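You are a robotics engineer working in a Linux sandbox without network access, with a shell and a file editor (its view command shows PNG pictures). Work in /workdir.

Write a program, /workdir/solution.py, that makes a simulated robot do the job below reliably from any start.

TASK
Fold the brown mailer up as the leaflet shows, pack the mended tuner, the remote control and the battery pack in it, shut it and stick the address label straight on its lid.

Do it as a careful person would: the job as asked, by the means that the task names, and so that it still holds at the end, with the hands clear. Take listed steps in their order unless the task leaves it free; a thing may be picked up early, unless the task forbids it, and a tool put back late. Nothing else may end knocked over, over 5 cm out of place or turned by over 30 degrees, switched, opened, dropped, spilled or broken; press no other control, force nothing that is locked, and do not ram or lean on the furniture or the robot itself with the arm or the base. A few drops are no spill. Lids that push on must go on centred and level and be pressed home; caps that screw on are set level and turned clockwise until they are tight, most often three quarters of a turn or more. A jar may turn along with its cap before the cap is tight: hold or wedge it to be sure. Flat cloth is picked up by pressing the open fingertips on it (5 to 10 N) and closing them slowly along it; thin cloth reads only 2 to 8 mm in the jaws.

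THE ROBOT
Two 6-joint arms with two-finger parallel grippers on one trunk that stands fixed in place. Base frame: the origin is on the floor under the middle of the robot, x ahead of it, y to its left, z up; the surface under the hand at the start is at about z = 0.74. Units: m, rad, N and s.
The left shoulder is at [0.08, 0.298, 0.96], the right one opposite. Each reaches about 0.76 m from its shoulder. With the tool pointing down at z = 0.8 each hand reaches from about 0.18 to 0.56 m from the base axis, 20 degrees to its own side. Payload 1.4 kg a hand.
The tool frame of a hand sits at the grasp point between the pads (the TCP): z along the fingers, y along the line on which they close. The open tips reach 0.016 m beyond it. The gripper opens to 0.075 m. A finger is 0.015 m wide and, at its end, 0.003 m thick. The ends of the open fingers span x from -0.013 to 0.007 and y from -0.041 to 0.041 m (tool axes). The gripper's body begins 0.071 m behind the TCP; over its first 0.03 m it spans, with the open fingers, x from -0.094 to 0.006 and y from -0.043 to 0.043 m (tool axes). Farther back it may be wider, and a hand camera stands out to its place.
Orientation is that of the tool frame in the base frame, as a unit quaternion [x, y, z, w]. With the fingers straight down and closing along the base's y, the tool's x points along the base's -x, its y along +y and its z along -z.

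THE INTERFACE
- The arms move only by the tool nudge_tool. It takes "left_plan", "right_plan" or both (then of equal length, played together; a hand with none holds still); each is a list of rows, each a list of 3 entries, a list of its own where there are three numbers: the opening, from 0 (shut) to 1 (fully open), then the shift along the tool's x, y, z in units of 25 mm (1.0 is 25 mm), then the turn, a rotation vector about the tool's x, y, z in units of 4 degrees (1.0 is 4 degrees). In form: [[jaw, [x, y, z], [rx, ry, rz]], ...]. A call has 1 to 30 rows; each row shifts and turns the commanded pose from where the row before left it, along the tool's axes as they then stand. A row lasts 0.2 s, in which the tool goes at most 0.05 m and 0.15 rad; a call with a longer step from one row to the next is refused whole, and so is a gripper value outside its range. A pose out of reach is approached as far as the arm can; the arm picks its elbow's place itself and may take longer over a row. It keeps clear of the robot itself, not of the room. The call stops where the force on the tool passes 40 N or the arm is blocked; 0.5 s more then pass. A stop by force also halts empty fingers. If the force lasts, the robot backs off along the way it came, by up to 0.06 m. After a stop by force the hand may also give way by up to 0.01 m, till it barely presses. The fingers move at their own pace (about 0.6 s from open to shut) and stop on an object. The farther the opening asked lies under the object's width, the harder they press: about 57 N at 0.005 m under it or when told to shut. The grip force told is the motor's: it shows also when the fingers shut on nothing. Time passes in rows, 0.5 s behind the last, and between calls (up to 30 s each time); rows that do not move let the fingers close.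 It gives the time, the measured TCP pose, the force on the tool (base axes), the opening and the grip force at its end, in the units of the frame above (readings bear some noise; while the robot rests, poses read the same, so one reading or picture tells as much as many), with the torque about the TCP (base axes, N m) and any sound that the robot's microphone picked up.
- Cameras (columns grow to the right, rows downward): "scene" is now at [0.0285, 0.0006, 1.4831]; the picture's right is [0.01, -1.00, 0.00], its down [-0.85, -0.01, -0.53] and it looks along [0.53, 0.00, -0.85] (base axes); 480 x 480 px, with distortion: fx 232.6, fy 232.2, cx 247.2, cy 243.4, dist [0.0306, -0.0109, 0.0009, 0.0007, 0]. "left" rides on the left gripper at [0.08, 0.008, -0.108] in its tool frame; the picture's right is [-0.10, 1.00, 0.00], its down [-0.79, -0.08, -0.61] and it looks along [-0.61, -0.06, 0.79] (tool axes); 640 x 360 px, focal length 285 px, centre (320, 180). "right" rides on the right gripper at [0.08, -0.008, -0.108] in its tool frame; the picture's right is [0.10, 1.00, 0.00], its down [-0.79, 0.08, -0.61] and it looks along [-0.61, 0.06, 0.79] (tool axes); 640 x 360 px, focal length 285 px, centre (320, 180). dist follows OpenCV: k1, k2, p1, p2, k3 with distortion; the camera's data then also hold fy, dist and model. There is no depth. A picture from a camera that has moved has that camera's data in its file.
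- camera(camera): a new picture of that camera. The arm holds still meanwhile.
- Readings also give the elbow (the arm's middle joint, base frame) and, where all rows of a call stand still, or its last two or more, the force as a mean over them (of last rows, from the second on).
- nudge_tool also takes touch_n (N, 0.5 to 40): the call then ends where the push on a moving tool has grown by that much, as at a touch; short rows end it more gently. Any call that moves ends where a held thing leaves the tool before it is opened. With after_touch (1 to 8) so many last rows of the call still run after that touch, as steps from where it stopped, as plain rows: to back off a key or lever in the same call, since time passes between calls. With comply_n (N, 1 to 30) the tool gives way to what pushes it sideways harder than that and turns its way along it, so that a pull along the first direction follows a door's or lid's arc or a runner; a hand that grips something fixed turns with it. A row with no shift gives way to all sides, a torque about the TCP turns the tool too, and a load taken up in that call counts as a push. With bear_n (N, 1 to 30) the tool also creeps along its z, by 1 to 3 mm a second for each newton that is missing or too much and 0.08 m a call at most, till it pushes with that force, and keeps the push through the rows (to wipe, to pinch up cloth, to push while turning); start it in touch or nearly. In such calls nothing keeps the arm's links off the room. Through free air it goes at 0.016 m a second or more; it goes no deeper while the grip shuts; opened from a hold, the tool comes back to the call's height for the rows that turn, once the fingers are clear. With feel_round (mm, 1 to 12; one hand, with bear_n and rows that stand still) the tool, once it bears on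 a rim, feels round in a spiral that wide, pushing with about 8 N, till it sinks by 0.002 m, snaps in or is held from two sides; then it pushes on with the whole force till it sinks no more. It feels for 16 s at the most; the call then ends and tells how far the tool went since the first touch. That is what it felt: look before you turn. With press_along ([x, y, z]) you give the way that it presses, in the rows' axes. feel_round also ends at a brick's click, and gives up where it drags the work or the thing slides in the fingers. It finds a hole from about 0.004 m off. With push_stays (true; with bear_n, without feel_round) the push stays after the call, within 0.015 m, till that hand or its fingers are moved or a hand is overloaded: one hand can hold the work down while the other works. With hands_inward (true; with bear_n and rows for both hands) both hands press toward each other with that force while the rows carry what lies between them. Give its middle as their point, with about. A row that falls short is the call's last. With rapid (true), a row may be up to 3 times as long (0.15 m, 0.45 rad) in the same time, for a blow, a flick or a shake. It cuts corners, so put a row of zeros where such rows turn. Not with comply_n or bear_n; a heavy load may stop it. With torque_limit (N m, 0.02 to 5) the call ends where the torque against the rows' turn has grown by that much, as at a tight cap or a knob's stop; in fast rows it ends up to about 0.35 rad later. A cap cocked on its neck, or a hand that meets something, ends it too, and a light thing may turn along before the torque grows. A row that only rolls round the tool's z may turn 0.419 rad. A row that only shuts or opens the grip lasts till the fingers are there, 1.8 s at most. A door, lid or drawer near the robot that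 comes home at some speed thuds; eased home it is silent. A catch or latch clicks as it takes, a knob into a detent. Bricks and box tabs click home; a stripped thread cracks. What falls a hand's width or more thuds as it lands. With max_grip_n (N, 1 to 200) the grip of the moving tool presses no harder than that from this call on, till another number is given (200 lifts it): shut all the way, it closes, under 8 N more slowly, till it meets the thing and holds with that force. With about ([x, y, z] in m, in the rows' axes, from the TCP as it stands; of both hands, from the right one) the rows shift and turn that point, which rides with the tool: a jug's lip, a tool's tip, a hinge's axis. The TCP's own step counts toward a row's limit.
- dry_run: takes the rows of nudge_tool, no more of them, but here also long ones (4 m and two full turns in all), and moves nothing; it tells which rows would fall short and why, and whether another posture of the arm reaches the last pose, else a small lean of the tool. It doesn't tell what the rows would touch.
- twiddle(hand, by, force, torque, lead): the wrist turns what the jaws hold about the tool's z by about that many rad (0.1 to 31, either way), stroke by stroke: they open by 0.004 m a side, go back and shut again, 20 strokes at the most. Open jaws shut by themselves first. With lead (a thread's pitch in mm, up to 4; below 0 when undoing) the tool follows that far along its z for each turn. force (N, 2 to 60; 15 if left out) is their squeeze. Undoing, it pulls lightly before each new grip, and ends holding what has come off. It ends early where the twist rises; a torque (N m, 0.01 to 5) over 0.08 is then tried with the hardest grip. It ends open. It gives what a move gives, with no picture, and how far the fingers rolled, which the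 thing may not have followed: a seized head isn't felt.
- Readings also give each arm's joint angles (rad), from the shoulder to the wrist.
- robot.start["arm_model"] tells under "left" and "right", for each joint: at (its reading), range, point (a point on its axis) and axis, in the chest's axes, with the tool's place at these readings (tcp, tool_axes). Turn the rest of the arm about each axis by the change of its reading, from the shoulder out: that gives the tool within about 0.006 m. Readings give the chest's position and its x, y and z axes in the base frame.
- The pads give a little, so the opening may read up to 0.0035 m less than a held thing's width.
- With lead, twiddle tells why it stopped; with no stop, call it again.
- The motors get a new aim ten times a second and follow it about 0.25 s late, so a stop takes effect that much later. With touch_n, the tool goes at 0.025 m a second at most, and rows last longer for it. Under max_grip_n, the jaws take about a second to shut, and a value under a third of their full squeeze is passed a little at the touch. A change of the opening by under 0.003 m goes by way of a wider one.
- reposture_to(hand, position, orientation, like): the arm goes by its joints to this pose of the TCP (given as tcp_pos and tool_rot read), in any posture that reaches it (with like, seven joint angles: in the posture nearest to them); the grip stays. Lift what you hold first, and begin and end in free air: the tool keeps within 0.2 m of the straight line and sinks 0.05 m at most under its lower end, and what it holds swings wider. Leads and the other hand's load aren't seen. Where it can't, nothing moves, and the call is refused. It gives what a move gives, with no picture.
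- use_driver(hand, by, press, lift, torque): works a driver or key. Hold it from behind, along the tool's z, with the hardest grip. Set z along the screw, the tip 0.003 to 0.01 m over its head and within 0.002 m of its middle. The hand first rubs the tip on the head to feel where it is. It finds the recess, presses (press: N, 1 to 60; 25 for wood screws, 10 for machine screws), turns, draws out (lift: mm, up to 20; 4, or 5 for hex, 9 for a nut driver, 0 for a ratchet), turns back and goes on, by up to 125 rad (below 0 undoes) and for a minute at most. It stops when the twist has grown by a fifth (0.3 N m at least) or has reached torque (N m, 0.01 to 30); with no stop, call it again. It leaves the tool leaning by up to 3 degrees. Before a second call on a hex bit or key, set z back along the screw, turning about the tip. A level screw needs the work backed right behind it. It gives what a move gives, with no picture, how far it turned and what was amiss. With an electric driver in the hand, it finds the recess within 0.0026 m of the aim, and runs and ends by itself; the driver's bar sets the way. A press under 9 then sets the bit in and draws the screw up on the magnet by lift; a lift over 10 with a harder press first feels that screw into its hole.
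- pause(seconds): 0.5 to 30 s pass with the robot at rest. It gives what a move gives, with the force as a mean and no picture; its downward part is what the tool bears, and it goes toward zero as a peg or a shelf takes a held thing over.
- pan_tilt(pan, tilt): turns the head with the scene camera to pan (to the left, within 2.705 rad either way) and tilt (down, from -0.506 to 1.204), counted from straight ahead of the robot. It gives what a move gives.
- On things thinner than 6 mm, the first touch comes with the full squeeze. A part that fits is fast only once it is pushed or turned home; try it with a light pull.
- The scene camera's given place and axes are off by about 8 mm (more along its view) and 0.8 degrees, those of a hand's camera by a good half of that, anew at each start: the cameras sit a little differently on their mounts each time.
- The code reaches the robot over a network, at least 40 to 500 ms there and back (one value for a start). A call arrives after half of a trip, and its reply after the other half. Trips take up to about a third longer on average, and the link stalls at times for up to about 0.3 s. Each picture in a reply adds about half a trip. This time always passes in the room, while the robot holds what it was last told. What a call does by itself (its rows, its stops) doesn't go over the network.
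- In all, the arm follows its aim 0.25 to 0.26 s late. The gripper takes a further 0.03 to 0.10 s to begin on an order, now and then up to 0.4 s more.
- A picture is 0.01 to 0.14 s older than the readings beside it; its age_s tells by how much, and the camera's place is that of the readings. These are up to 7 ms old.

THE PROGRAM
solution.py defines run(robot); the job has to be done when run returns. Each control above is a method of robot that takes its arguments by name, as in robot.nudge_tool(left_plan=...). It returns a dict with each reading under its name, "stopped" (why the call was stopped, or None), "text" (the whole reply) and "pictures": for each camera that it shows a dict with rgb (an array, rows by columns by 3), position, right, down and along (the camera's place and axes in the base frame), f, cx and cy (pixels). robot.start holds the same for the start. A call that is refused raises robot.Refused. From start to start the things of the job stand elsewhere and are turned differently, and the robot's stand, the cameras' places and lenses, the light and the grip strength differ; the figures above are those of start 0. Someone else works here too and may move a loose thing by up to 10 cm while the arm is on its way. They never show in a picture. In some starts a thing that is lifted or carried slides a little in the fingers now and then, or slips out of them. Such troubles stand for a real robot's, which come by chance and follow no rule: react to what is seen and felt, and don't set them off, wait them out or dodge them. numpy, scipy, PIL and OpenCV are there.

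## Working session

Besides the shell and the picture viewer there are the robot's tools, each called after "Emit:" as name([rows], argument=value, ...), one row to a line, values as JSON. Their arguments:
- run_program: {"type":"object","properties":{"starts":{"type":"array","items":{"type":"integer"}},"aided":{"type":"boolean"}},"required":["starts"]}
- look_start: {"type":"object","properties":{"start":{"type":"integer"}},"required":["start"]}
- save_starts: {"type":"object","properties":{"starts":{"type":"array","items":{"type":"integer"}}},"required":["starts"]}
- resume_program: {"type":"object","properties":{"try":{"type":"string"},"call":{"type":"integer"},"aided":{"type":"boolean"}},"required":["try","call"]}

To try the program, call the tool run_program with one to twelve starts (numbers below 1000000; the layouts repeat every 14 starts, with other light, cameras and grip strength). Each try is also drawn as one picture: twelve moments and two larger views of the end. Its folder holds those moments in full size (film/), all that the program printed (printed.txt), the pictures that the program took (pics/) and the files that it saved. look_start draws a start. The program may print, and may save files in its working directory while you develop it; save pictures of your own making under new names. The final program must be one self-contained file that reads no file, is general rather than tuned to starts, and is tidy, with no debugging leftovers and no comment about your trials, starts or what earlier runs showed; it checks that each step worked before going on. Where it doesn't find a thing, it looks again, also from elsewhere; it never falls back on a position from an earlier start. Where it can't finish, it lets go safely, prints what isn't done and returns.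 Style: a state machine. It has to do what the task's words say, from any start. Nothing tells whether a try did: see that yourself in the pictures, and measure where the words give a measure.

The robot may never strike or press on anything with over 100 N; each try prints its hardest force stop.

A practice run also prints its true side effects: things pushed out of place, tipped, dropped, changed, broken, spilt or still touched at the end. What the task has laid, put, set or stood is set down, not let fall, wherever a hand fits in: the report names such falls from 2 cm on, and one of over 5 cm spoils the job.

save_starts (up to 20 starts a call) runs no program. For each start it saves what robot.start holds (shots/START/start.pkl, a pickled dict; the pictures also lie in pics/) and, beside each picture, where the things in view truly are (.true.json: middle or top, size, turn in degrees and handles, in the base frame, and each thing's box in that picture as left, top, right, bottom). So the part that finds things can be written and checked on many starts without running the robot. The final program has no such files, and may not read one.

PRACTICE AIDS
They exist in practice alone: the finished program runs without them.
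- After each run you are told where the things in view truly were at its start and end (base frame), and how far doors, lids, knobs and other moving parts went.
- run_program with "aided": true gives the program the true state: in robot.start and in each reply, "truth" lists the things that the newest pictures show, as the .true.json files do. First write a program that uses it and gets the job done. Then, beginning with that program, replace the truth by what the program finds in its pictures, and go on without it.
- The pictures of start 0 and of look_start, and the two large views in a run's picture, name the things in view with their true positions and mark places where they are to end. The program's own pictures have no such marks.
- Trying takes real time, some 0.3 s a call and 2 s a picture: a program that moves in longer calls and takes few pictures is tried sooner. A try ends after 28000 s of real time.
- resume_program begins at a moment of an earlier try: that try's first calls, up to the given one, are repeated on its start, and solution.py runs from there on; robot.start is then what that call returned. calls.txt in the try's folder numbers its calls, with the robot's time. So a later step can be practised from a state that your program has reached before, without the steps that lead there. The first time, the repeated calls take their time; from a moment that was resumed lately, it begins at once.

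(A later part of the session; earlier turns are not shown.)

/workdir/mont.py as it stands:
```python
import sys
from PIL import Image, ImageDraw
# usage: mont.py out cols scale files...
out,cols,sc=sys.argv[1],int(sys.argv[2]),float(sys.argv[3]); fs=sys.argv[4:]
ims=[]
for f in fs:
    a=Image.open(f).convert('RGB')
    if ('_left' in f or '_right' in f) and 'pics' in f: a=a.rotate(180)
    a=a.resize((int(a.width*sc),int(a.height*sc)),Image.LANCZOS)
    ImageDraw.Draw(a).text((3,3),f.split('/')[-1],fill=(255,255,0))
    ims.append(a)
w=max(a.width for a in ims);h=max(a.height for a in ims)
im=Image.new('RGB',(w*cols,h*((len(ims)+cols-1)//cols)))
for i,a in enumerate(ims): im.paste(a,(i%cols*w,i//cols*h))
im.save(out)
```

Emit:
run_program(starts=[2,11])

```text
start 2: the program ran to its end; ended at 189 s after 120 calls; force stops 0; side effects: none; picture: runs/004_start2/film.png
truly, at the start (base frame, m): brown mailer middle [0.424, -0.03, 0.741], turned -92.0 degrees; mended tuner middle [0.594, 0.285, 0.749], turned -173.0 degrees; brown mailer inside top [0.428, -0.03, 0.743], turned -92.0 degrees; remote control middle [0.351, 0.251, 0.748], turned -22.0 degrees; battery pack middle [0.74, 0.183, 0.748], turned 116.0 degrees; address label middle [0.368, -0.364, 0.815], turned -98.0 degrees; brown mailer front wall middle [0.324, -0.027, 0.741], turned to 0.0 degrees (shut 90.0, open 0.0); brown mailer right front ear middle [0.321, -0.155, 0.741], turned to -0.0 degrees (shut 90.0, open 0.0); brown mailer left inner wall middle [0.431, 0.189, 0.741], turned to 0.0 degrees (shut 90.0, open 0.0); brown mailer left front ear middle [0.329, 0.102, 0.741], turned to -0.0 degrees (shut 90.0, open 0.0); brown mailer left wall top middle [0.43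, 0.15, 0.741], turned to 0.0 degrees (shut 90.0, open 0.0); brown mailer left outer wall middle [0.429, 0.11, 0.741], turned to 0.0 degrees (shut 90.0, open 0.0); brown mailer right outer wall middle [0.42, -0.17, 0.741], turned to -0.0 degrees (shut 90.0, open 0.0); brown mailer right wall top middle [0.419, -0.209, 0.741], turned to 0.0 degrees (shut 90.0, open 0.0); brown mailer right inner wall middle [0.418, -0.249, 0.741], turned to 0.0 degrees (shut 90.0, open 0.0); brown mailer back wall middle [0.525, -0.033, 0.741], turned to 0.0 degrees (shut 90.0, open 0.0)
truly, at the end (base frame, m): brown mailer middle [0.424, -0.03, 0.741], turned -92.0 degrees; mended tuner middle [0.594, 0.285, 0.749], turned -173.0 degrees; brown mailer inside top [0.428, -0.03, 0.743], turned -92.0 degrees; remote control middle [0.351, 0.251, 0.748], turned -22.0 degrees; battery pack middle [0.74, 0.183, 0.748], turned 116.0 degrees; address label middle [0.368, -0.364, 0.815], turned -98.0 degrees; brown mailer left front ear middle [0.329, 0.102, 0.741], turned to -0.0 degrees (shut 90.0, open 0.0); brown mailer left outer wall middle [0.429, 0.11, 0.741], turned to 0.0 degrees (shut 90.0, open 0.0); brown mailer left wall top middle [0.43, 0.15, 0.741], turned to 0.0 degrees (shut 90.0, open 0.0); brown mailer front wall middle [0.324, -0.027, 0.741], turned to 0.0 degrees (shut 90.0, open 0.0); brown mailer left inner wall middle [0.431, 0.189, 0.741], turned to 0.0 degrees (shut 90.0, open 0.0); brown mailer left back ear middle [0.527, 0.096, 0.741], turned to 0.0 degrees (shut 90.0, open 0.0); brown mailer right front ear middle [0.321, -0.155, 0.741], turned to -0.0 degrees (shut 90.0, open 0.0); brown mailer right outer wall middle [0.42, -0.17, 0.741], turned to -0.0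 degrees (shut 90.0, open 0.0); brown mailer back wall middle [0.525, -0.033, 0.741], turned to 0.0 degrees (shut 90.0, open 0.0); brown mailer right wall top middle [0.419, -0.209, 0.741], turned to 0.0 degrees (shut 90.0, open 0.0)
truly, parts that move: brown mailer front wall turns from 90 (shut) to 0 (open) degrees: 0 at the start, 0 to 0 on the way, 0 at the end; brown mailer right front ear turns from 90 (shut) to 0 (open) degrees: -0 at the start, -0 to -0 on the way, -0 at the end; brown mailer left inner wall turns from 90 (shut) to 0 (open) degrees: 0 at the start, 0 to 0 on the way, 0 at the end; brown mailer left front ear turns from 90 (shut) to 0 (open) degrees: -0 at the start, -0 to -0 on the way, -0 at the end; brown mailer left wall top turns from 90 (shut) to 0 (open) degrees: 0 at the start, 0 to 0 on the way, 0 at the end; brown mailer left outer wall turns from 90 (shut) to 0 (open) degrees: 0 at the start, 0 to 0 on the way, 0 at the end; brown mailer right outer wall turns from 90 (shut) to 0 (open) degrees: -0 at the start, -0 to -0 on the way, -0 at the end; brown mailer right wall top turns from 90 (shut) to 0 (open) degrees: 0 at the start, 0 to 0 on the way, 0 at the end
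105.35110974311829
114.87068748474121

start 11: the program ran to its end; ended at 221 s after 120 calls; force stops 0; side effects: none; picture: runs/004_start11/film.png
truly, at the start (base frame, m): brown mailer middle [0.386, -0.011, 0.741], turned -87.0 degrees; mended tuner middle [0.547, 0.233, 0.749], turned 5.0 degrees; brown mailer inside top [0.39, -0.011, 0.743], turned -87.0 degrees; remote control middle [0.358, 0.298, 0.748], turned -81.0 degrees; battery pack middle [0.706, 0.187, 0.748], turned -135.0 degrees; address label middle [0.378, -0.364, 0.815], turned -98.0 degrees; brown mailer right front ear middle [0.293, -0.145, 0.741], turned to -0.0 degrees (shut 90.0, open 0.0); brown mailer right outer wall middle [0.393, -0.151, 0.741], turned to -0.0 degrees (shut 90.0, open 0.0); brown mailer front wall middle [0.286, -0.016, 0.741], turned to 0.0 degrees (shut 90.0, open 0.0); brown mailer right wall top middle [0.395, -0.191, 0.741], turned to 0.0 degrees (shut 90.0, open 0.0); brown mailer right inner wall middle [0.397, -0.23, 0.741], turned to 0.0 degrees (shut 90.0, open 0.0); folded grey t-shirt middle [0.458, 0.511, 0.769], turned -89.0 degrees; brown mailer right back ear middle [0.491, -0.135, 0.741], turned to 0.0 degrees (shut 90.0, open 0.0); folded grey t-shirt middle [0.475, 0.516, 0.749], turned -91.0 degrees; brown mailer back wall middle [0.487, -0.006, 0.741], turned to 0.0 degrees (shut 90.0, open 0.0); brown mailer left front ear middle [0.281, 0.113, 0.741], turned to -0.0 degrees (shut 90.0, open 0.0)
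truly, at the end (base frame, m): brown mailer middle [0.386, -0.011, 0.741], turned -87.0 degrees; mended tuner middle [0.547, 0.233, 0.749], turned 5.0 degrees; brown mailer inside top [0.39, -0.011, 0.743], turned -87.0 degrees; remote control middle [0.358, 0.298, 0.748], turned -81.0 degrees; battery pack middle [0.706, 0.187, 0.748], turned -135.0 degrees; address label middle [0.378, -0.364, 0.815], turned -98.0 degrees; brown mailer left outer wall middle [0.379, 0.129, 0.741], turned to 0.0 degrees (shut 90.0, open 0.0); brown mailer left wall top middle [0.377, 0.169, 0.741], turned to 0.0 degrees (shut 90.0, open 0.0); brown mailer left front ear middle [0.281, 0.113, 0.741], turned to -0.0 degrees (shut 90.0, open 0.0); brown mailer left back ear middle [0.479, 0.123, 0.741], turned to 0.0 degrees (shut 90.0, open 0.0); brown mailer left inner wall middle [0.375, 0.208, 0.741], turned to 0.0 degrees (shut 90.0, open 0.0); brown mailer front wall middle [0.286, -0.016, 0.741], turned to 0.0 degrees (shut 90.0, open 0.0); brown mailer back wall middle [0.487, -0.006, 0.741], turned to 0.0 degrees (shut 90.0, open 0.0); brown mailer right outer wall middle [0.393, -0.151, 0.741], turned to -0.0 degrees (shut 90.0, open 0.0); brown mailer right front ear middle [0.293, -0.145, 0.741], turned to -0.0 degrees (shut 90.0, open 0.0); brown mailer left lid wing middle [0.58, 0.118, 0.741], turned to 0.0 degrees (shut 90.0, open 0.0)
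truly, parts that move: brown mailer right front ear turns from 90 (shut) to 0 (open) degrees: -0 at the start, -0 to -0 on the way, -0 at the end; brown mailer right outer wall turns from 90 (shut) to 0 (open) degrees: -0 at the start, -0 to -0 on the way, -0 at the end; brown mailer front wall turns from 90 (shut) to 0 (open) degrees: 0 at the start, 0 to 0 on the way, 0 at the end; brown mailer right wall top turns from 90 (shut) to 0 (open) degrees: 0 at the start, 0 to 0 on the way, 0 at the end; brown mailer right inner wall turns from 90 (shut) to 0 (open) degrees: 0 at the start, 0 to 0 on the way, 0 at the end; brown mailer right back ear turns from 90 (shut) to 0 (open) degrees: 0 at the start, 0 to 0 on the way, 0 at the end; brown mailer back wall turns from 90 (shut) to 0 (open) degrees: 0 at the start, 0 to 0 on the way, 0 at the end; brown mailer left front ear turns from 90 (shut) to 0 (open) degrees: -0 at the start, -0 to -0 on the way, -0 at the end
121.0083749294281
131.57133221626282
```

```bash
cd /workdir; ls runs runs/004*
```

```text
runs:
002_start0
003_start7
004_start11
004_start2

runs/004_start11:
calls.txt
film
film.png
log.pkl
pics
printed.txt
solution.py

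runs/004_start2:
calls.txt
film
film.png
log.pkl
pics
printed.txt
solution.py
```

```bash
cd /workdir; python3 -c "
import pickle,numpy as np
np.set_printoptions(precision=3,suppress=True,linewidth=200)
for s in (2,11):
  L=pickle.load(open(f'runs/004_start{s}/log.pkl','rb'))
  for h in ('left','right'):
    print(s,h)
    i=0;F=[];B=[];QQ=[]
    for k in range(14):
        e=[L[i+j][h][1]-L[i+j][h][0] for j in range(5)]
        F.append((e[2]-e[4])/2*np.array([1,-1,1,-1,1,1]));B.append((e[2]+e[4])/2);QQ.append(L[i][h][0])
        if s==2 and h=='left':
            print(QQ[-1],'f',F[-1],'b',B[-1])
            if k==1:
              for j in range(4,26): print('      ',L[i+j][h][1]-L[i+j][h][0],L[i+j][h][2])
        i+=26 if k<2 else 5
    print('F',np.mean(F,0),np.std(F,0));print('B',np.mean(B,0),np.std(B,0))
"; python3 mont.py v/a.png 2 1.2 $(ls runs/004_start2/pics/*.png | grep -v -E "000_|scene" | head -6); python3 -c "import matplotlib"
```

```text
2 left
[ 0.015  0.239  1.991  0.797  1.324 -1.023] f [-0.004 -0.016 -0.017 -0.012 -0.011 -0.012] b [ 0.    -0.001  0.003 -0.     0.     0.002]
[ 0.153  0.15   2.064  0.819  1.525 -0.263] f [-0.006 -0.02  -0.017 -0.015 -0.014 -0.013] b [-0.     0.003  0.001  0.001 -0.003  0.001]
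       [ 0.006 -0.017  0.018 -0.014  0.011  0.013] [-3.0, -0.7, -1.1]
       [ 0.001 -0.007  0.008 -0.004  0.003  0.005] [-2.9, 0.7, -0.6]
       [-0.004  0.003 -0.     0.006 -0.006 -0.005] [0.5, 0.8, 0.0]
       [-0.007  0.011 -0.01   0.014 -0.016 -0.013] [1.8, 0.3, 0.6]
       [-0.006  0.021 -0.017  0.013 -0.013 -0.011] [3.2, 0.3, 0.3]
       [-0.002  0.029 -0.021  0.018 -0.011 -0.01 ] [4.0, 1.2, -0.1]
       [-0.009  0.025 -0.017  0.016 -0.018 -0.015] [3.8, 0.5, -0.1]
       [-0.007  0.023 -0.015  0.015 -0.014 -0.015] [2.8, 0.5, 0.8]
       [-0.001  0.023 -0.015  0.015 -0.01  -0.011] [4.8, 0.1, 0.4]
       [-0.006  0.019 -0.014  0.015 -0.015 -0.017] [2.7, 0.2, 0.3]
       [-0.009  0.025 -0.019  0.019 -0.019 -0.013] [3.6, 0.4, -0.3]
       [-0.009  0.025 -0.019  0.019 -0.019 -0.013] [3.2, -0.7, -1.2]
       [ 0.001  0.015 -0.009  0.009 -0.008 -0.003] [2.1, -0.3, -0.6]
       [ 0.006  0.007  0.001 -0.001  0.001  0.005] [-1.2, -0.4, -0.4]
       [ 0.007 -0.003  0.011 -0.007  0.009  0.015] [-2.6, -0.8, -0.5]
       [ 0.009 -0.01   0.014 -0.007  0.014  0.016] [-3.2, -0.1, -0.5]
       [ 0.008 -0.014  0.021 -0.012  0.012  0.016] [-4.2, 1.0, -0.1]
       [ 0.006 -0.019  0.022 -0.013  0.009  0.017] [-3.8, 0.2, -0.3]
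       [ 0.011 -0.012  0.013 -0.005  0.014  0.02 ] [-3.8, -0.1, -0.8]
       [ 0.009 -0.017  0.019 -0.008  0.014  0.018] [-3.6, 1.0, -1.4]
       [ 0.008 -0.016  0.019 -0.011  0.013  0.019] [-3.2, -0.7, 1.0]
       [ 0.006 -0.019  0.02  -0.009  0.009  0.013] [-3.8, 0.2, -0.3]
[ 0.18   0.648  1.303  1.052  1.549 -0.813] f [-0.    -0.028 -0.02  -0.019 -0.013 -0.017] b [ 0.002  0.003  0.002  0.002 -0.003  0.002]
[ 0.616 -0.464  2.605  0.507  1.847 -0.022] f [-0.007 -0.012 -0.02  -0.018 -0.015 -0.012] b [ 0.     0.001 -0.001  0.005 -0.003 -0.002]
[ 0.236 -0.17   2.284  0.903  1.46  -1.141] f [-0.009 -0.011 -0.016 -0.012 -0.017 -0.016] b [ 0.002 -0.002  0.     0.002 -0.002  0.004]
[ 0.464 -0.188  2.456  0.188  1.299 -0.013] f [-0.008 -0.013 -0.016 -0.016 -0.013 -0.014] b [0.004 0.    0.001 0.001 0.003 0.002]
[ 0.345  0.309  1.888  0.38   1.744 -0.32 ] f [-0.001 -0.02  -0.016 -0.014 -0.013 -0.013] b [ 0.002  0.005 -0.001  0.007  0.001  0.   ]
[0.381 0.493 1.484 0.842 1.629 0.427] f [-0.001 -0.024 -0.017 -0.013 -0.011 -0.014] b [ 0.002  0.006 -0.004  0.007  0.001 -0.   ]
[ 0.12  -0.382  2.564  0.527  1.187 -0.585] f [-0.006 -0.01  -0.015 -0.014 -0.013 -0.015] b [ 0.004  0.001 -0.001  0.001  0.003 -0.001]
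[ 0.333  0.752  1.195  0.977  1.625 -0.13 ] f [ 0.    -0.027 -0.013 -0.012 -0.013 -0.014] b [0.003 0.006 0.002 0.003 0.001 0.001]
[ 0.036  0.127  2.002  0.651  1.418 -0.197] f [-0.005 -0.016 -0.015 -0.012 -0.012 -0.013] b [ 0.003 -0.001  0.003  0.001  0.003 -0.002]
[ 0.038  0.368  1.711  0.716  1.174 -1.403] f [-0.004 -0.022 -0.016 -0.014 -0.014 -0.012] b [0.003 0.003 0.001 0.001 0.002 0.002]
[-0.015  0.156  2.087  0.62   1.201 -0.412] f [-0.004 -0.021 -0.02  -0.017 -0.013 -0.011] b [ 0.002  0.001  0.004 -0.001  0.002  0.003]
[ 0.475 -0.161  2.412  0.597  1.395 -1.19 ] f [-0.006 -0.013 -0.017 -0.012 -0.013 -0.012] b [-0.     0.003 -0.001  0.003 -0.004  0.003]
F [-0.004 -0.018 -0.017 -0.014 -0.013 -0.013] [0.003 0.006 0.002 0.002 0.001 0.002]
B [0.002 0.002 0.001 0.002 0.    0.001] [0.001 0.002 0.002 0.002 0.002 0.002]
2 right
F [-0.003 -0.018 -0.019 -0.017 -0.012 -0.01 ] [0.002 0.005 0.003 0.002 0.001 0.001]
B [-0.001 -0.001  0.005 -0.    -0.001  0.002] [0.001 0.003 0.004 0.004 0.002 0.002]
11 left
F [-0.005 -0.018 -0.017 -0.017 -0.014 -0.013] [0.003 0.006 0.003 0.003 0.001 0.001]
B [ 0.     0.001  0.001  0.003  0.    -0.   ] [0.002 0.003 0.003 0.003 0.003 0.003]
11 right
F [-0.006 -0.018 -0.019 -0.017 -0.013 -0.013] [0.002 0.005 0.002 0.002 0.002 0.002]
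B [-0.001 -0.001  0.004  0.002 -0.001  0.001] [0.002 0.003 0.005 0.004 0.002 0.002]Traceback (most recent call last):
  File "<string>", line 1, in <module>
    import matplotlib
ModuleNotFoundError: No module named 'matplotlib'
```

View /workdir/v/a.png

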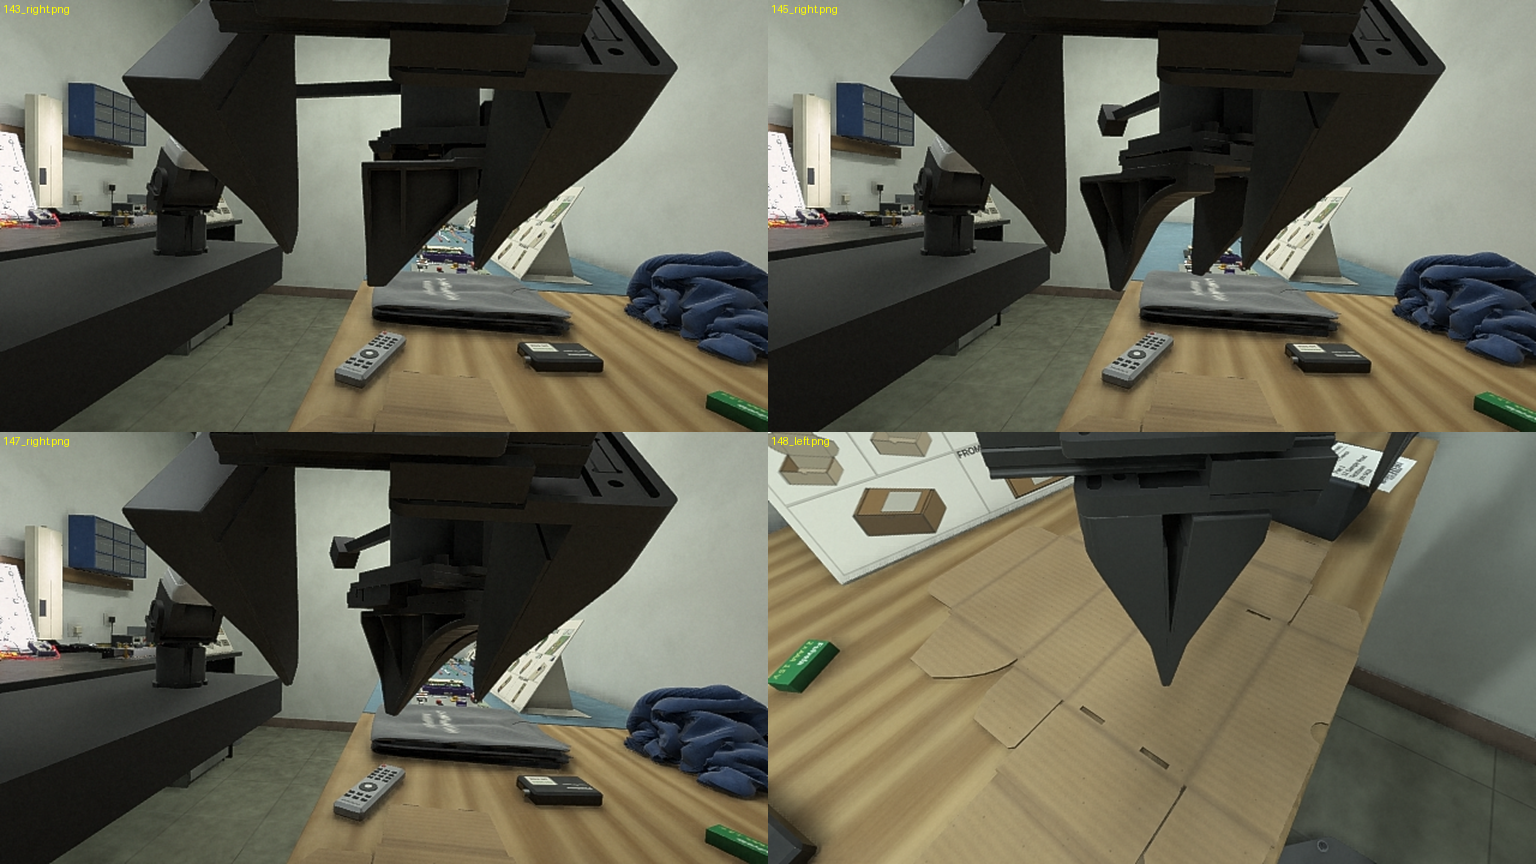

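```bash
cd /workdir; cat > src/a_motion.py <<'EOF'
import numpy as np
import cv2
from scipy import ndimage
from scipy.optimize import least_squares
from scipy.spatial.transform import Rotation

# ---------------------------------------------------------------- geometry

X, Y, Z = np.eye(3)
HANDS = ("left", "right")
DOWN = np.diag([-1.0, 1.0, -1.0])
TIP = np.array([0.0, 0.0, 0.016])  # end of the fingers in the tool frame
JAW_MAX = 0.075


def vec(*v):
    return np.array(v, float)


def unit(v):
    return np.asarray(v, float) / np.linalg.norm(v)


def expm(w):
    return cv2.Rodrigues(np.asarray(w, float))[0]


def logm(R):
    return Rotation.from_matrix(R).as_rotvec()


def rot(axis, deg):
    return expm(unit(axis) * np.radians(deg))


def sind(deg):
    return np.sin(np.radians(deg))


def cosd(deg):
    return np.cos(np.radians(deg))


def wrap(deg, period=360.0):
    return (deg + period / 2) % period - period / 2


def ori(yaw=0.0, pitch=0.0, roll=0.0):
    """Fingers down, leaned by pitch toward the heading yaw, then rolled about themselves."""
    return rot(Z, yaw) @ rot(Y, -pitch) @ DOWN @ rot(Z, roll)


class Failed(Exception):
    """A step did not work."""


# ---------------------------------------------------------------- arms

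JOINTS = [0, 1, 3, 4, 5, 6]
STIFFNESS = vec(80, 80, 80, 10, 10, 10)  # N m / rad
LIMIT_MARGIN = 0.10


class Pose:
    """Where the fingertips are to be, the opening, and the force that they are to exert."""

    def __init__(self, p, R, jaw=0.0, push=(0, 0, 0)):
        self.p, self.R, self.jaw, self.push = np.array(p, float), R, jaw, np.array(push, float)

    def but(self, by=(0, 0, 0), jaw=None, push=(0, 0, 0)):
        return Pose(self.p + by, self.R, self.jaw if jaw is None else jaw, push)

    def toward(self, other, s):
        return Pose(self.p + s * (other.p - self.p), self.R @ expm(s * logm(self.R.T @ other.R)),
                    self.jaw + s * (other.jaw - self.jaw), self.push + s * (other.push - self.push))


class Arm:
    def __init__(self, start, hand):
        model, chest = start["arm_model"][hand], np.array(start["chest position"])
        self.hand = hand
        self.side = 1 if hand == "left" else -1
        self.q0 = np.array(model["at"])[JOINTS]
        self.limits = np.array(model["range"])[JOINTS] + [LIMIT_MARGIN, -LIMIT_MARGIN]
        self.limits[2, 0] = 0.42  # the elbow stays bent
        self.points = np.array(model["point"])[JOINTS] + chest
        self.axes = np.array([unit(model["axis"][j]) for j in JOINTS])
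        self.R0 = Rotation.from_matrix(np.array(model["tool_axes"]).T).as_matrix()
        self.p0 = np.array(model["tcp"]) + chest + self.R0 @ TIP
        self.read(start)
        self.sent = self.fk(self.q)[:2]
        self.lead = np.zeros(6)
        self.q_goal = self.q.copy()
        self.goal = Pose(*self.sent, self.width)

    def read(self, reply):
        self.q = np.array(reply[self.hand + "_joint angles"])[JOINTS]
        self.width = reply[self.hand + "_gripper_width"]
        self.force = np.array(reply[self.hand + "_ft_force"])

    def fk(self, q):
        """Fingertip place, tool axes and Jacobian as the robot itself reckons them."""
        R, t = np.eye(3), np.zeros(3)
        points, axes = np.zeros((6, 3)), np.zeros((6, 3))
        for i in range(6):
            points[i], axes[i] = R @ self.points[i] + t, R @ self.axes[i]
            R = R @ expm(self.axes[i] * (q[i] - self.q0[i]))
            t = points[i] - R @ self.points[i]
        p = R @ self.p0 + t
        return p, R @ self.R0, np.vstack([np.cross(axes, p - points).T, axes.T])

    def true_fk(self, q):
        return self.fk(q)

    def solve(self, p, R, q=None):
        """Joint readings that bring the fingertips to a pose, and by how much they miss it."""
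        q = (self.q_goal if q is None else q).copy()
        weight = vec(1, 1, 1, 0.1, 0.1, 0.1)
        for _ in range(60):
            pc, Rc, J = self.true_fk(q)
            e = weight * np.r_[p - pc, logm(R @ Rc.T)]
            J = weight[:, None] * J
            dq = np.linalg.solve(J.T @ J + 2e-5 * np.eye(6), J.T @ e)
            stuck = ((q <= self.limits[:, 0]) & (dq < 0)) | ((q >= self.limits[:, 1]) & (dq > 0))
            if stuck.any():
                J[:, stuck] = 0
                dq = np.linalg.solve(J.T @ J + 2e-5 * np.eye(6), J.T @ e)
            if np.abs(dq).max() < 1e-4:
                break
            q = np.clip(q + dq * min(1.0, 0.3 / np.abs(dq).max()), *self.limits.T)
        return q, np.linalg.norm(e)

    def friction(self, q):
        """How far each joint trails its aim (rad); the shoulder's share grows with its load."""
        shoulder = np.clip(0.0165 + 0.016 * np.sin(q[1]), 0.010, 0.031)
        return vec(0.005, shoulder, 0.0175, 0.015, 0.0125, 0.0125)

    @property
    def now(self):
        return Pose(*self.true_fk(self.q)[:2], self.goal.jaw)

    def rows(self, poses):
        """Rows for a run of poses; each joint's aim leads by its friction and by the push asked for."""
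        rows, at = [], self.q.copy()
        for pose in poses:
            q, miss = self.solve(pose.p, pose.R)
            self.miss = max(self.miss, miss)
            moving = np.abs(q - at) > 0.002
            self.lead = np.where(moving, np.sign(q - at), self.lead)
            at = np.where(moving, q, at)
            give = self.fk(q)[2][:3].T @ pose.push / STIFFNESS
            lead = self.lead * self.friction(q) * self.use_lead
            p, R, _ = self.fk(np.clip(q + lead + give, *(self.limits + [-0.03, 0.03]).T))
            p_was, R_was = self.sent
            shift = R_was.T @ (p - R @ TIP - p_was + R_was @ TIP)
            turn = np.degrees(logm(R_was.T @ R))
            rows.append([float(np.clip(pose.jaw / JAW_MAX, 0, 1)), (shift / 0.025).tolist(), (turn / 4).tolist()])
            self.sent, self.q_goal, self.goal = (p, R), q, pose
        return rows


class Body:
    def __init__(self, robot):
        self.robot = robot
        self.arms = {hand: Arm(robot.start, hand) for hand in HANDS}
        self.left, self.right = self.arms["left"], self.arms["right"]
        self.reply = robot.start

    def take(self, reply):
        self.reply = reply
        for arm in self.arms.values():
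            arm.read(reply)

    def move(self, *keys, speed=0.12, rest=1, lead=1.0, **options):
        """Goes through keys, each {arm: Pose}; the arms of one key arrive together."""
        arms = [arm for arm in self.arms.values() if any(arm in key for key in keys)]
        last = {arm: arm.goal for arm in arms}
        steps = []
        for key in keys:
            n = 1
            for arm, pose in key.items():
                far = np.linalg.norm(pose.p - last[arm].p) / (0.2 * speed)
                turn = np.linalg.norm(logm(last[arm].R.T @ pose.R)) / 0.085
                load = np.linalg.norm(pose.push - last[arm].push) / 3.0
                n = max(n, int(np.ceil(max(far, turn + load) - 1e-6)))
            steps += [{arm: last[arm].toward(key.get(arm, last[arm]), i / n) for arm in arms} for i in range(1, n + 1)]
            last.update(key)
        steps += [dict(last)] * rest
        for arm in arms:
            arm.miss, arm.use_lead = 0.0, lead
        for i in range(0, len(steps), 30):
            plans = {arm.hand + "_plan": arm.rows([step[arm] for step in steps[i:i + 30]]) for arm in arms}
            self.take(self.robot.nudge_tool(**plans, **options))
EOF
cat > src/dev.py <<'EOF'

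# ---------------------------------------------------------------- development helpers
import pickle, time
np.set_printoptions(precision=4, suppress=True, linewidth=220)
SHORT = {'front wall': 'F', 'back wall': 'B', 'lid': 'Lid', 'tuck flap': 'T', 'left front ear': 'lfe', 'right front ear': 'rfe', 'left back ear': 'lbe', 'right back ear': 'rbe',
         'left outer wall': 'lo', 'left wall top': 'lt', 'left inner wall': 'li', 'right outer wall': 'ro', 'right wall top': 'rt', 'right inner wall': 'ri', 'left lid wing': 'lw', 'right lid wing': 'rw'}
TR = {}
def note(r):
    for t in r.get('truth') or []:
        TR[t['name']] = t
    extra = [l for l in r['text'].split('\n') if not l.startswith(('t:', 'left_', 'right_', 'chest', 'head', 'left joints', 'right joints', 'taken'))]
    if extra: print('   !!', ' | '.join(extra)[:400])
_take = Body.take
def take(self, r):
    _take(self, r); note(r)
    for a in self.arms.values():
        if getattr(a, 'miss', 0) > 0.002: print('   !! miss', a.hand, round(a.miss, 4), a.q_goal); a.miss = 0
Body.take = take
def true_box():
    t = TR['brown mailer']
    return vec(*t['centre'][:2], 0.74), rot(Z, t['yaw'] + 90)
def show(b, tag=''):
    t = TR['brown mailer']; o, R = true_box()
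    s = ' '.join(f"{v}={TR['brown mailer ' + k]['now']:.0f}" for k, v in SHORT.items() if 'brown mailer ' + k in TR and abs(TR['brown mailer ' + k]['now']) > 0.5)
    f = lambda v: '(' + ','.join(f'{x * 1000:.0f}' for x in v) + ')'
    print(f"{b.reply['t']:.0f}s {tag}: box{f(t['centre'])} y{t['yaw'] + 90:.0f} t{t['tilt']} {s} |", ' '.join(f"{a.hand[0]}{f(R.T @ (a.now.p - o))}e{f(R.T @ (a.now.p - a.goal.p))}" for a in b.arms.values()))
EOF
cat > src/exp3.py <<'EOF'
def run(robot):
    b=Body(robot);L,Rt=b.left,b.right
    b.move({L:Pose([0.25,0.45,0.97],ori(0)),Rt:Pose([0.25,-0.45,0.97],ori(0))})
    note(robot.camera(camera='scene'))
    print(len(TR),list(TR))
    o,B=true_box()
    P=lambda u,v,z,R,jaw=0,push=(0,0,0):Pose(o+B@vec(u,v,z),B@R,jaw,B@vec(*push))
    # right hand holds the base, left hand tries the left wall's end
    RH=ori(30,10)
    b.move({Rt:P(0,-0.05,0.15,RH)},{Rt:P(0,0.03,0.02,RH)});show(b,'above')
    b.move({Rt:P(0,0.03,0.003,RH,push=(0,0,-10))},speed=0.04);show(b,'hold')
    for name,RL,off in (('pitch30',ori(-90,30),0.004),('spat45',ori(-90,40,-90),0.002),('spat20',ori(-90,15,-90),0.001)):
        b.move({L:P(0,0.275,0.08,RL)},{L:P(0,0.275,0.02,RL)});show(b,name)
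        b.move({L:P(0,0.272,off,RL,push=(0,0,-2))},speed=0.04);show(b,'down')
        b.move({L:P(0,0.252,off,RL,push=(0,-3,-2))},speed=0.04);show(b,'push')
        for a in (2,4,7,10,15,22,30):
            b.move({L:P(0,0.103+0.149*cosd(a),off+0.149*sind(a),RL,push=(0,-3*cosd(a),-3*sind(a)))},speed=0.04);show(b,f'arc{a}')
        if TR['brown mailer left outer wall']['now']+TR['brown mailer left inner wall']['now']>10:
            break
        b.move({L:P(0,0.275,0.10,RL)});show(b,'off')
    b.move({L:P(0,0.20,0.03,RL)},speed=0.04);show(b,'in')
    b.move({L:P(0,0.16,0.02,RL)},speed=0.04);show(b,'in')
    b.move({L:P(0,0.27,0.01,RL)},speed=0.04);show(b,'out')
EOF
cat src/a_motion.py src/dev.py src/exp3.py > solution.py
```

```text
(no output)
```

Emit:
run_program(starts=[3], aided=true)

```text
start 3: the program ran to its end; ended at 71 s after 40 calls; force stops 0; side effects: parcel is still touched; picture: runs/005_start3/film.png
truly, at the start (base frame, m): brown mailer middle [0.349, -0.102, 0.742], turned -105.0 degrees; mended tuner middle [0.548, 0.152, 0.749], turned 28.0 degrees; brown mailer inside top [0.353, -0.103, 0.743], turned -105.0 degrees; remote control middle [0.367, 0.258, 0.748], turned -90.0 degrees; battery pack middle [0.278, 0.143, 0.748], turned 127.0 degrees; address label middle [0.328, -0.455, 0.815], turned -108.0 degrees; folded grey t-shirt middle [0.409, 0.461, 0.769], turned -89.0 degrees; brown mailer front wall middle [0.252, -0.077, 0.742], turned to -0.0 degrees (shut 90.0, open 0.0); brown mailer right outer wall middle [0.314, -0.237, 0.742], turned to -0.0 degrees (shut 90.0, open 0.0); brown mailer right front ear middle [0.221, -0.201, 0.742], turned to -0.0 degrees (shut 90.0, open 0.0); folded grey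 t-shirt middle [0.426, 0.466, 0.749], turned -91.0 degrees; brown mailer right wall top middle [0.304, -0.276, 0.742], turned to 0.0 degrees (shut 90.0, open 0.0); brown mailer back wall middle [0.447, -0.128, 0.742], turned to 0.0 degrees (shut 90.0, open 0.0); brown mailer right back ear middle [0.412, -0.252, 0.742], turned to -0.0 degrees (shut 90.0, open 0.0); brown mailer right inner wall middle [0.294, -0.314, 0.742], turned to 0.0 degrees (shut 90.0, open 0.0); brown mailer left front ear middle [0.286, 0.048, 0.742], turned to 0.0 degrees (shut 90.0, open 0.0)
truly, at the end (base frame, m): brown mailer middle [0.349, -0.103, 0.741], turned -105.0 degrees; mended tuner middle [0.548, 0.152, 0.749], turned 28.0 degrees; brown mailer inside top [0.353, -0.104, 0.743], turned -105.0 degrees; remote control middle [0.367, 0.258, 0.748], turned -90.0 degrees; battery pack middle [0.278, 0.143, 0.748], turned 127.0 degrees; address label middle [0.328, -0.455, 0.815], turned -108.0 degrees; brown mailer left inner wall middle [0.405, 0.109, 0.743], turned to 0.8 degrees (shut 90.0, open 0.0); brown mailer left wall top middle [0.395, 0.071, 0.742], turned to 1.0 degrees (shut 90.0, open 0.0); brown mailer front wall middle [0.252, -0.077, 0.742], turned to 0.1 degrees (shut 90.0, open 0.0); brown mailer back wall middle [0.447, -0.128, 0.742], turned to 0.1 degrees (shut 90.0, open 0.0); brown mailer left outer wall middle [0.385, 0.033, 0.742], turned to 0.2 degrees (shut 90.0, open 0.0); brown mailer left front ear middle [0.286, 0.047, 0.742], turned to -0.0 degrees (shut 90.0, open 0.0); brown mailer left back ear middle [0.478, -0.003, 0.742], turned to 0.0 degrees (shut 90.0, open 0.0); brown mailer right outer wall middle [0.314, -0.238, 0.742], turned to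 0.0 degrees (shut 90.0, open 0.0); brown mailer right front ear middle [0.22, -0.202, 0.742], turned to -0.0 degrees (shut 90.0, open 0.0); brown mailer right back ear middle [0.412, -0.252, 0.742], turned to -0.0 degrees (shut 90.0, open 0.0)
truly, parts that move: brown mailer front wall turns from 90 (shut) to 0 (open) degrees: -0 at the start, -0 to 0.2 on the way, 0.1 at the end; brown mailer right outer wall turns from 90 (shut) to 0 (open) degrees: -0 at the start, -0 to 0.2 on the way, 0 at the end; brown mailer right front ear turns from 90 (shut) to 0 (open) degrees: -0 at the start, -0 to -0 on the way, -0 at the end; brown mailer right wall top turns from 90 (shut) to 0 (open) degrees: 0 at the start, 0 to 0.1 on the way, 0.1 at the end; brown mailer back wall turns from 90 (shut) to 0 (open) degrees: 0 at the start, 0 to 0.1 on the way, 0.1 at the end; brown mailer right back ear turns from 90 (shut) to 0 (open) degrees: -0 at the start, -0 to -0 on the way, -0 at the end; brown mailer right inner wall turns from 90 (shut) to 0 (open) degrees: 0 at the start, 0 to 0 on the way, 0 at the end; brown mailer left front ear turns from 90 (shut) to 0 (open) degrees: 0 at the start, 0 to 0 on the way, -0 at the end
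(-2,237,43)e(-2,-10,1) r(-5,26,3)e(-5,-4,0)
26s arc22: box(349,-102,741) y-15 t0  | l(-3,233,59)e(-3,-9,-1) r(-5,26,3)e(-5,-4,0)
28s arc30: box(349,-102,741) y-15 t0  | l(-4,223,75)e(-4,-9,-3) r(-6,25,3)e(-6,-5,-0)
29s off: box(349,-102,741) y-15 t0  | l(-1,275,98)e(-1,0,-2) r(-5,25,3)e(-5,-5,-0)
34s spat45: box(349,-102,741) y-15 t0  | l(-6,275,16)e(-6,-0,-4) r(-6,25,3)e(-6,-5,-0)
36s down: box(349,-102,741) y-15 t0  | l(-4,272,1)e(-4,0,-1) r(-6,25,3)e(-6,-5,-0)
37s push: box(349,-102,741) y-15 t0  | l(-2,251,4)e(-2,-1,2) r(-6,25,3)e(-6,-5,-0)
38s arc2: box(349,-102,741) y-15 t0  | l(-2,245,9)e(-2,-7,2) r(-6,25,3)e(-6,-5,-0)
39s arc4: box(349,-102,741) y-15 t0  | l(-2,244,15)e(-2,-8,2) r(-6,25,3)e(-6,-5,-0)
40s arc7: box(349,-102,741) y-15 t0  | l(-3,244,22)e(-3,-7,2) r(-5,25,3)e(-5,-5,-0)
41s arc10: box(349,-102,741) y-15 t0  | l(-2,243,30)e(-2,-7,2) r(-5,25,3)e(-5,-5,-0)
42s arc15: box(349,-102,741) y-15 t0  | l(-0,236,43)e(-0,-11,3) r(-5,25,3)e(-5,-5,-0)
44s arc22: box(349,-102,741) y-15 t0  | l(-3,233,58)e(-3,-8,0) r(-5,25,3)e(-5,-5,-0)
45s arc30: box(349,-102,741) y-15 t0  | l(-2,225,76)e(-2,-7,-0) r(-5,25,3)e(-5,-5,-0)
46s off: box(349,-102,741) y-15 t0  | l(1,275,100)e(1,-0,-0) r(-6,25,2)e(-6,-5,-1)
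49s spat20: box(349,-102,741) y-15 t0  | l(-6,274,17)e(-6,-1,-3) r(-6,25,2)e(-6,-5,-1)
50s down: box(349,-102,741) y-15 t0  | l(-6,275,-0)e(-6,3,-1) r(-6,25,2)e(-6,-5,-1)
52s push: box(349,-103,741) y-15 t0  | l(-2,251,2)e(-1,-2,1) r(-6,26,2)e(-6,-5,-1)
53s arc2: box(349,-103,741) y-15 t0 lo=1 | l(-2,251,6)e(-2,-2,-1) r(-6,26,2)e(-6,-5,-1)
54s arc4: box(349,-103,741) y-15 t0 lo=2 lt=1 li=1 | l(-3,250,11)e(-3,-2,-1) r(-6,26,2)e(-6,-5,-1)
55s arc7: box(349,-103,741) y-15 t0 lt=1 li=1 | l(1,247,19)e(1,-5,-1) r(-6,26,2)e(-6,-5,-1)
56s arc10: box(349,-103,741) y-15 t0 lt=1 li=1 | l(1,246,26)e(1,-5,-1) r(-6,26,2)e(-6,-5,-1)
57s arc15: box(349,-103,741) y-15 t0 lt=1 li=1 | l(-1,239,40)e(-0,-9,-0) r(-6,26,2)e(-6,-5,-1)
59s arc22: box(349,-103,741) y-15 t0 lt=1 li=1 | l(-1,233,55)e(-0,-9,-2) r(-6,26,2)e(-6,-5,-1)
60s arc30: box(349,-103,741) y-15 t0 lt=1 li=1 | l(-1,223,73)e(-1,-10,-2) r(-6,25,2)e(-6,-5,-1)
62s off: box(349,-103,741) y-15 t0 lt=1 li=1 | l(1,275,100)e(1,-1,-0) r(-6,25,2)e(-6,-5,-1)
65s in: box(349,-103,741) y-15 t0 lt=1 li=1 | l(-4,204,28)e(-4,3,-2) r(-6,26,3)e(-5,-5,0)
67s in: box(349,-103,741) y-15 t0 lt=1 li=1 | l(0,161,19)e(0,-0,-1) r(-6,26,3)e(-5,-5,0)
71s out: box(349,-103,741) y-15 t0 lt=1 li=1 | l(-0,269,8)e(0,-2,-2) r(-6,26,3)e(-5,-5,0)
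```

```bash
cd /workdir; cat > last.sh <<'EOF'
#!/bin/bash
d=$(ls -d /workdir/runs/* | tail -1); n=$(basename $d | cut -d_ -f1)
for r in /workdir/runs/${n}_*; do echo "== $r"; cat $r/printed.txt; done
EOF
chmod +x last.sh; bash last.sh | cut -c1-250
```

```text
== /workdir/runs/005_start3
15 ['brown mailer', 'mended tuner', 'brown mailer inside', 'remote control', 'battery pack', 'address label', 'label feeder', 'folded grey t-shirt', 'brown mailer right inner wall', 'brown mailer right wall top', 'brown mailer right outer wall', 'whi
9s above: box(349,-102,742) y-15 t0  | l(-237,507,230)e(1,-1,-0) r(-2,29,15)e(-2,-1,-5)
10s hold: box(349,-102,741) y-15 t0  | l(-237,507,230)e(1,-0,0) r(-5,25,3)e(-5,-5,-0)
16s pitch30: box(349,-102,741) y-15 t0  | l(-5,276,17)e(-5,1,-3) r(-6,25,3)e(-6,-5,-0)
18s down: box(349,-102,741) y-15 t0  | l(-6,273,3)e(-6,1,-1) r(-6,26,3)e(-6,-4,-0)
19s push: box(349,-102,741) y-15 t0  | l(-4,247,6)e(-4,-5,2) r(-5,25,3)e(-5,-5,-0)
20s arc2: box(349,-102,741) y-15 t0  | l(1,247,11)e(1,-5,2) r(-5,25,3)e(-5,-5,-0)
21s arc4: box(349,-102,741) y-15 t0  | l(-3,246,13)e(-3,-6,-1) r(-5,25,3)e(-5,-5,-0)
22s arc7: box(349,-102,741) y-15 t0  | l(1,244,23)e(1,-7,1) r(-5,25,3)e(-5,-5,-0)
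23s arc10: box(349,-102,741) y-15 t0  | l(-3,243,30)e(-3,-6,-0) r(-5,25,3)e(-5,-5,-0)
25s arc15: box(349,-102,741) y-15 t0  | l(-2,237,43)e(-2,-10,1) r(-5,26,3)e(-5,-4,0)
26s arc22: box(349,-102,741) y-15 t0  | l(-3,233,59)e(-3,-9,-1) r(-5,26,3)e(-5,-4,0)
28s arc30: box(349,-102,741) y-15 t0  | l(-4,223,75)e(-4,-9,-3) r(-6,25,3)e(-6,-5,-0)
29s off: box(349,-102,741) y-15 t0  | l(-1,275,98)e(-1,0,-2) r(-5,25,3)e(-5,-5,-0)
34s spat45: box(349,-102,741) y-15 t0  | l(-6,275,16)e(-6,-0,-4) r(-6,25,3)e(-6,-5,-0)
36s down: box(349,-102,741) y-15 t0  | l(-4,272,1)e(-4,0,-1) r(-6,25,3)e(-6,-5,-0)
37s push: box(349,-102,741) y-15 t0  | l(-2,251,4)e(-2,-1,2) r(-6,25,3)e(-6,-5,-0)
38s arc2: box(349,-102,741) y-15 t0  | l(-2,245,9)e(-2,-7,2) r(-6,25,3)e(-6,-5,-0)
39s arc4: box(349,-102,741) y-15 t0  | l(-2,244,15)e(-2,-8,2) r(-6,25,3)e(-6,-5,-0)
40s arc7: box(349,-102,741) y-15 t0  | l(-3,244,22)e(-3,-7,2) r(-5,25,3)e(-5,-5,-0)
41s arc10: box(349,-102,741) y-15 t0  | l(-2,243,30)e(-2,-7,2) r(-5,25,3)e(-5,-5,-0)
42s arc15: box(349,-102,741) y-15 t0  | l(-0,236,43)e(-0,-11,3) r(-5,25,3)e(-5,-5,-0)
44s arc22: box(349,-102,741) y-15 t0  | l(-3,233,58)e(-3,-8,0) r(-5,25,3)e(-5,-5,-0)
45s arc30: box(349,-102,741) y-15 t0  | l(-2,225,76)e(-2,-7,-0) r(-5,25,3)e(-5,-5,-0)
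46s off: box(349,-102,741) y-15 t0  | l(1,275,100)e(1,-0,-0) r(-6,25,2)e(-6,-5,-1)
49s spat20: box(349,-102,741) y-15 t0  | l(-6,274,17)e(-6,-1,-3) r(-6,25,2)e(-6,-5,-1)
50s down: box(349,-102,741) y-15 t0  | l(-6,275,-0)e(-6,3,-1) r(-6,25,2)e(-6,-5,-1)
52s push: box(349,-103,741) y-15 t0  | l(-2,251,2)e(-1,-2,1) r(-6,26,2)e(-6,-5,-1)
53s arc2: box(349,-103,741) y-15 t0 lo=1 | l(-2,251,6)e(-2,-2,-1) r(-6,26,2)e(-6,-5,-1)
54s arc4: box(349,-103,741) y-15 t0 lo=2 lt=1 li=1 | l(-3,250,11)e(-3,-2,-1) r(-6,26,2)e(-6,-5,-1)
55s arc7: box(349,-103,741) y-15 t0 lt=1 li=1 | l(1,247,19)e(1,-5,-1) r(-6,26,2)e(-6,-5,-1)
56s arc10: box(349,-103,741) y-15 t0 lt=1 li=1 | l(1,246,26)e(1,-5,-1) r(-6,26,2)e(-6,-5,-1)
57s arc15: box(349,-103,741) y-15 t0 lt=1 li=1 | l(-1,239,40)e(-0,-9,-0) r(-6,26,2)e(-6,-5,-1)
59s arc22: box(349,-103,741) y-15 t0 lt=1 li=1 | l(-1,233,55)e(-0,-9,-2) r(-6,26,2)e(-6,-5,-1)
60s arc30: box(349,-103,741) y-15 t0 lt=1 li=1 | l(-1,223,73)e(-1,-10,-2) r(-6,25,2)e(-6,-5,-1)
62s off: box(349,-103,741) y-15 t0 lt=1 li=1 | l(1,275,100)e(1,-1,-0) r(-6,25,2)e(-6,-5,-1)
65s in: box(349,-103,741) y-15 t0 lt=1 li=1 | l(-4,204,28)e(-4,3,-2) r(-6,26,3)e(-5,-5,0)
67s in: box(349,-103,741) y-15 t0 lt=1 li=1 | l(0,161,19)e(0,-0,-1) r(-6,26,3)e(-5,-5,0)
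71s out: box(349,-103,741) y-15 t0 lt=1 li=1 | l(-0,269,8)e(0,-2,-2) r(-6,26,3)e(-5,-5,0)
```

```bash
cd /workdir; python3 - <<'EOF'
s=open('src/dev.py').read()
s=s.replace("TR = {}\n","""TR = {}
FRESH = set()
_log = open('log.txt', 'w')
_print = print
def print(*a):
    _print(*a, file=_log, flush=True)
""").replace("""    for t in r.get('truth') or []:
        TR[t['name']] = t
""","""    FRESH.clear()
    for t in r.get('truth') or []:
        TR[t['name']] = t; FRESH.add(t['name'])
""").replace("if 'brown mailer ' + k in TR and","if 'brown mailer ' + k in FRESH and")
open('src/dev.py','w').write(s)
EOF
sed -i 's/printed.txt/log.txt/' last.sh
cat > src/exp4.py <<'EOF'
def run(robot):
    b=Body(robot);L,Rt=b.left,b.right
    b.move({L:Pose([0.25,0.45,0.97],ori(0)),Rt:Pose([0.25,-0.45,0.97],ori(0))})
    note(robot.camera(camera='scene'))
    print(len(FRESH),FRESH)
    o,B=true_box()
    P=lambda u,v,z,R,jaw=0,push=(0,0,0):Pose(o+B@vec(u,v,z),B@R,jaw,B@vec(*push))
    RH=ori(30,10);LH=ori(-30,10)
    b.move({Rt:P(0.03,-0.14,0.15,RH),L:P(0.03,0.14,0.15,LH)},{Rt:P(0.03,-0.14,0.02,RH),L:P(0.03,0.14,0.02,LH)});show(b,'above')
    b.move({Rt:P(0.03,-0.14,0.003,RH,push=(0,0,-6)),L:P(0.03,0.14,0.003,LH,push=(0,0,-6))},speed=0.04);show(b,'hold')
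    for u in (0.01,-0.01,-0.03,-0.05):
        b.move({Rt:P(u,-0.14,0.003,RH,push=(0,0,-6)),L:P(u,0.14,0.003,LH,push=(0,0,-6))},speed=0.04);show(b,'drag');print(L.force,Rt.force)
    b.move({a:a.goal.but(by=(0,0,0.05)) for a in (L,Rt)})
    b.move({L:Pose([0.25,0.45,0.97],ori(0)),Rt:Pose([0.25,-0.45,0.97],ori(0))})
    note(robot.camera(camera='scene'))
    o,B=true_box()
    RH=ori(90,40)
    b.move({Rt:P(0.03,-0.08,0.15,RH)},{Rt:P(0.03,-0.08,0.02,RH)})
    b.move({Rt:P(0.03,-0.08,0.003,RH,push=(0,0,-8))},speed=0.04);show(b,'hold')
    RL=ori(-40,30)
    b.move({L:P(-0.15,0.06,0.15,RL)},{L:P(-0.15,0.06,-0.025,RL)},{L:P(-0.125,0.06,-0.025,RL)});show(b,'below')
    A=lambda a,r=0.052:P(-0.064-r*cosd(a)-0.008*sind(a),0.06,r*sind(a)-0.008*cosd(a),RL)
    was=-10
    for a in (10,30,60,90,120,150):
        b.move(*[{L:A(x)} for x in range(was,a+1,10)],speed=0.06);show(b,f'fold{a}');print(L.force)
        b.move(*[{L:A(x)} for x in range(a,-11,-10)],speed=0.06);show(b,f'rel');print(L.force)
    b.take(robot.pause(seconds=10));show(b,'10s')
    b.take(robot.pause(seconds=20));show(b,'30s')
    note(robot.camera(camera='left'));print(len(FRESH),FRESH)
    note(robot.camera(camera='right'));print(len(FRESH),FRESH)
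EOF
cat src/a_motion.py src/dev.py src/exp4.py > solution.py
```

```text
(no output)
```

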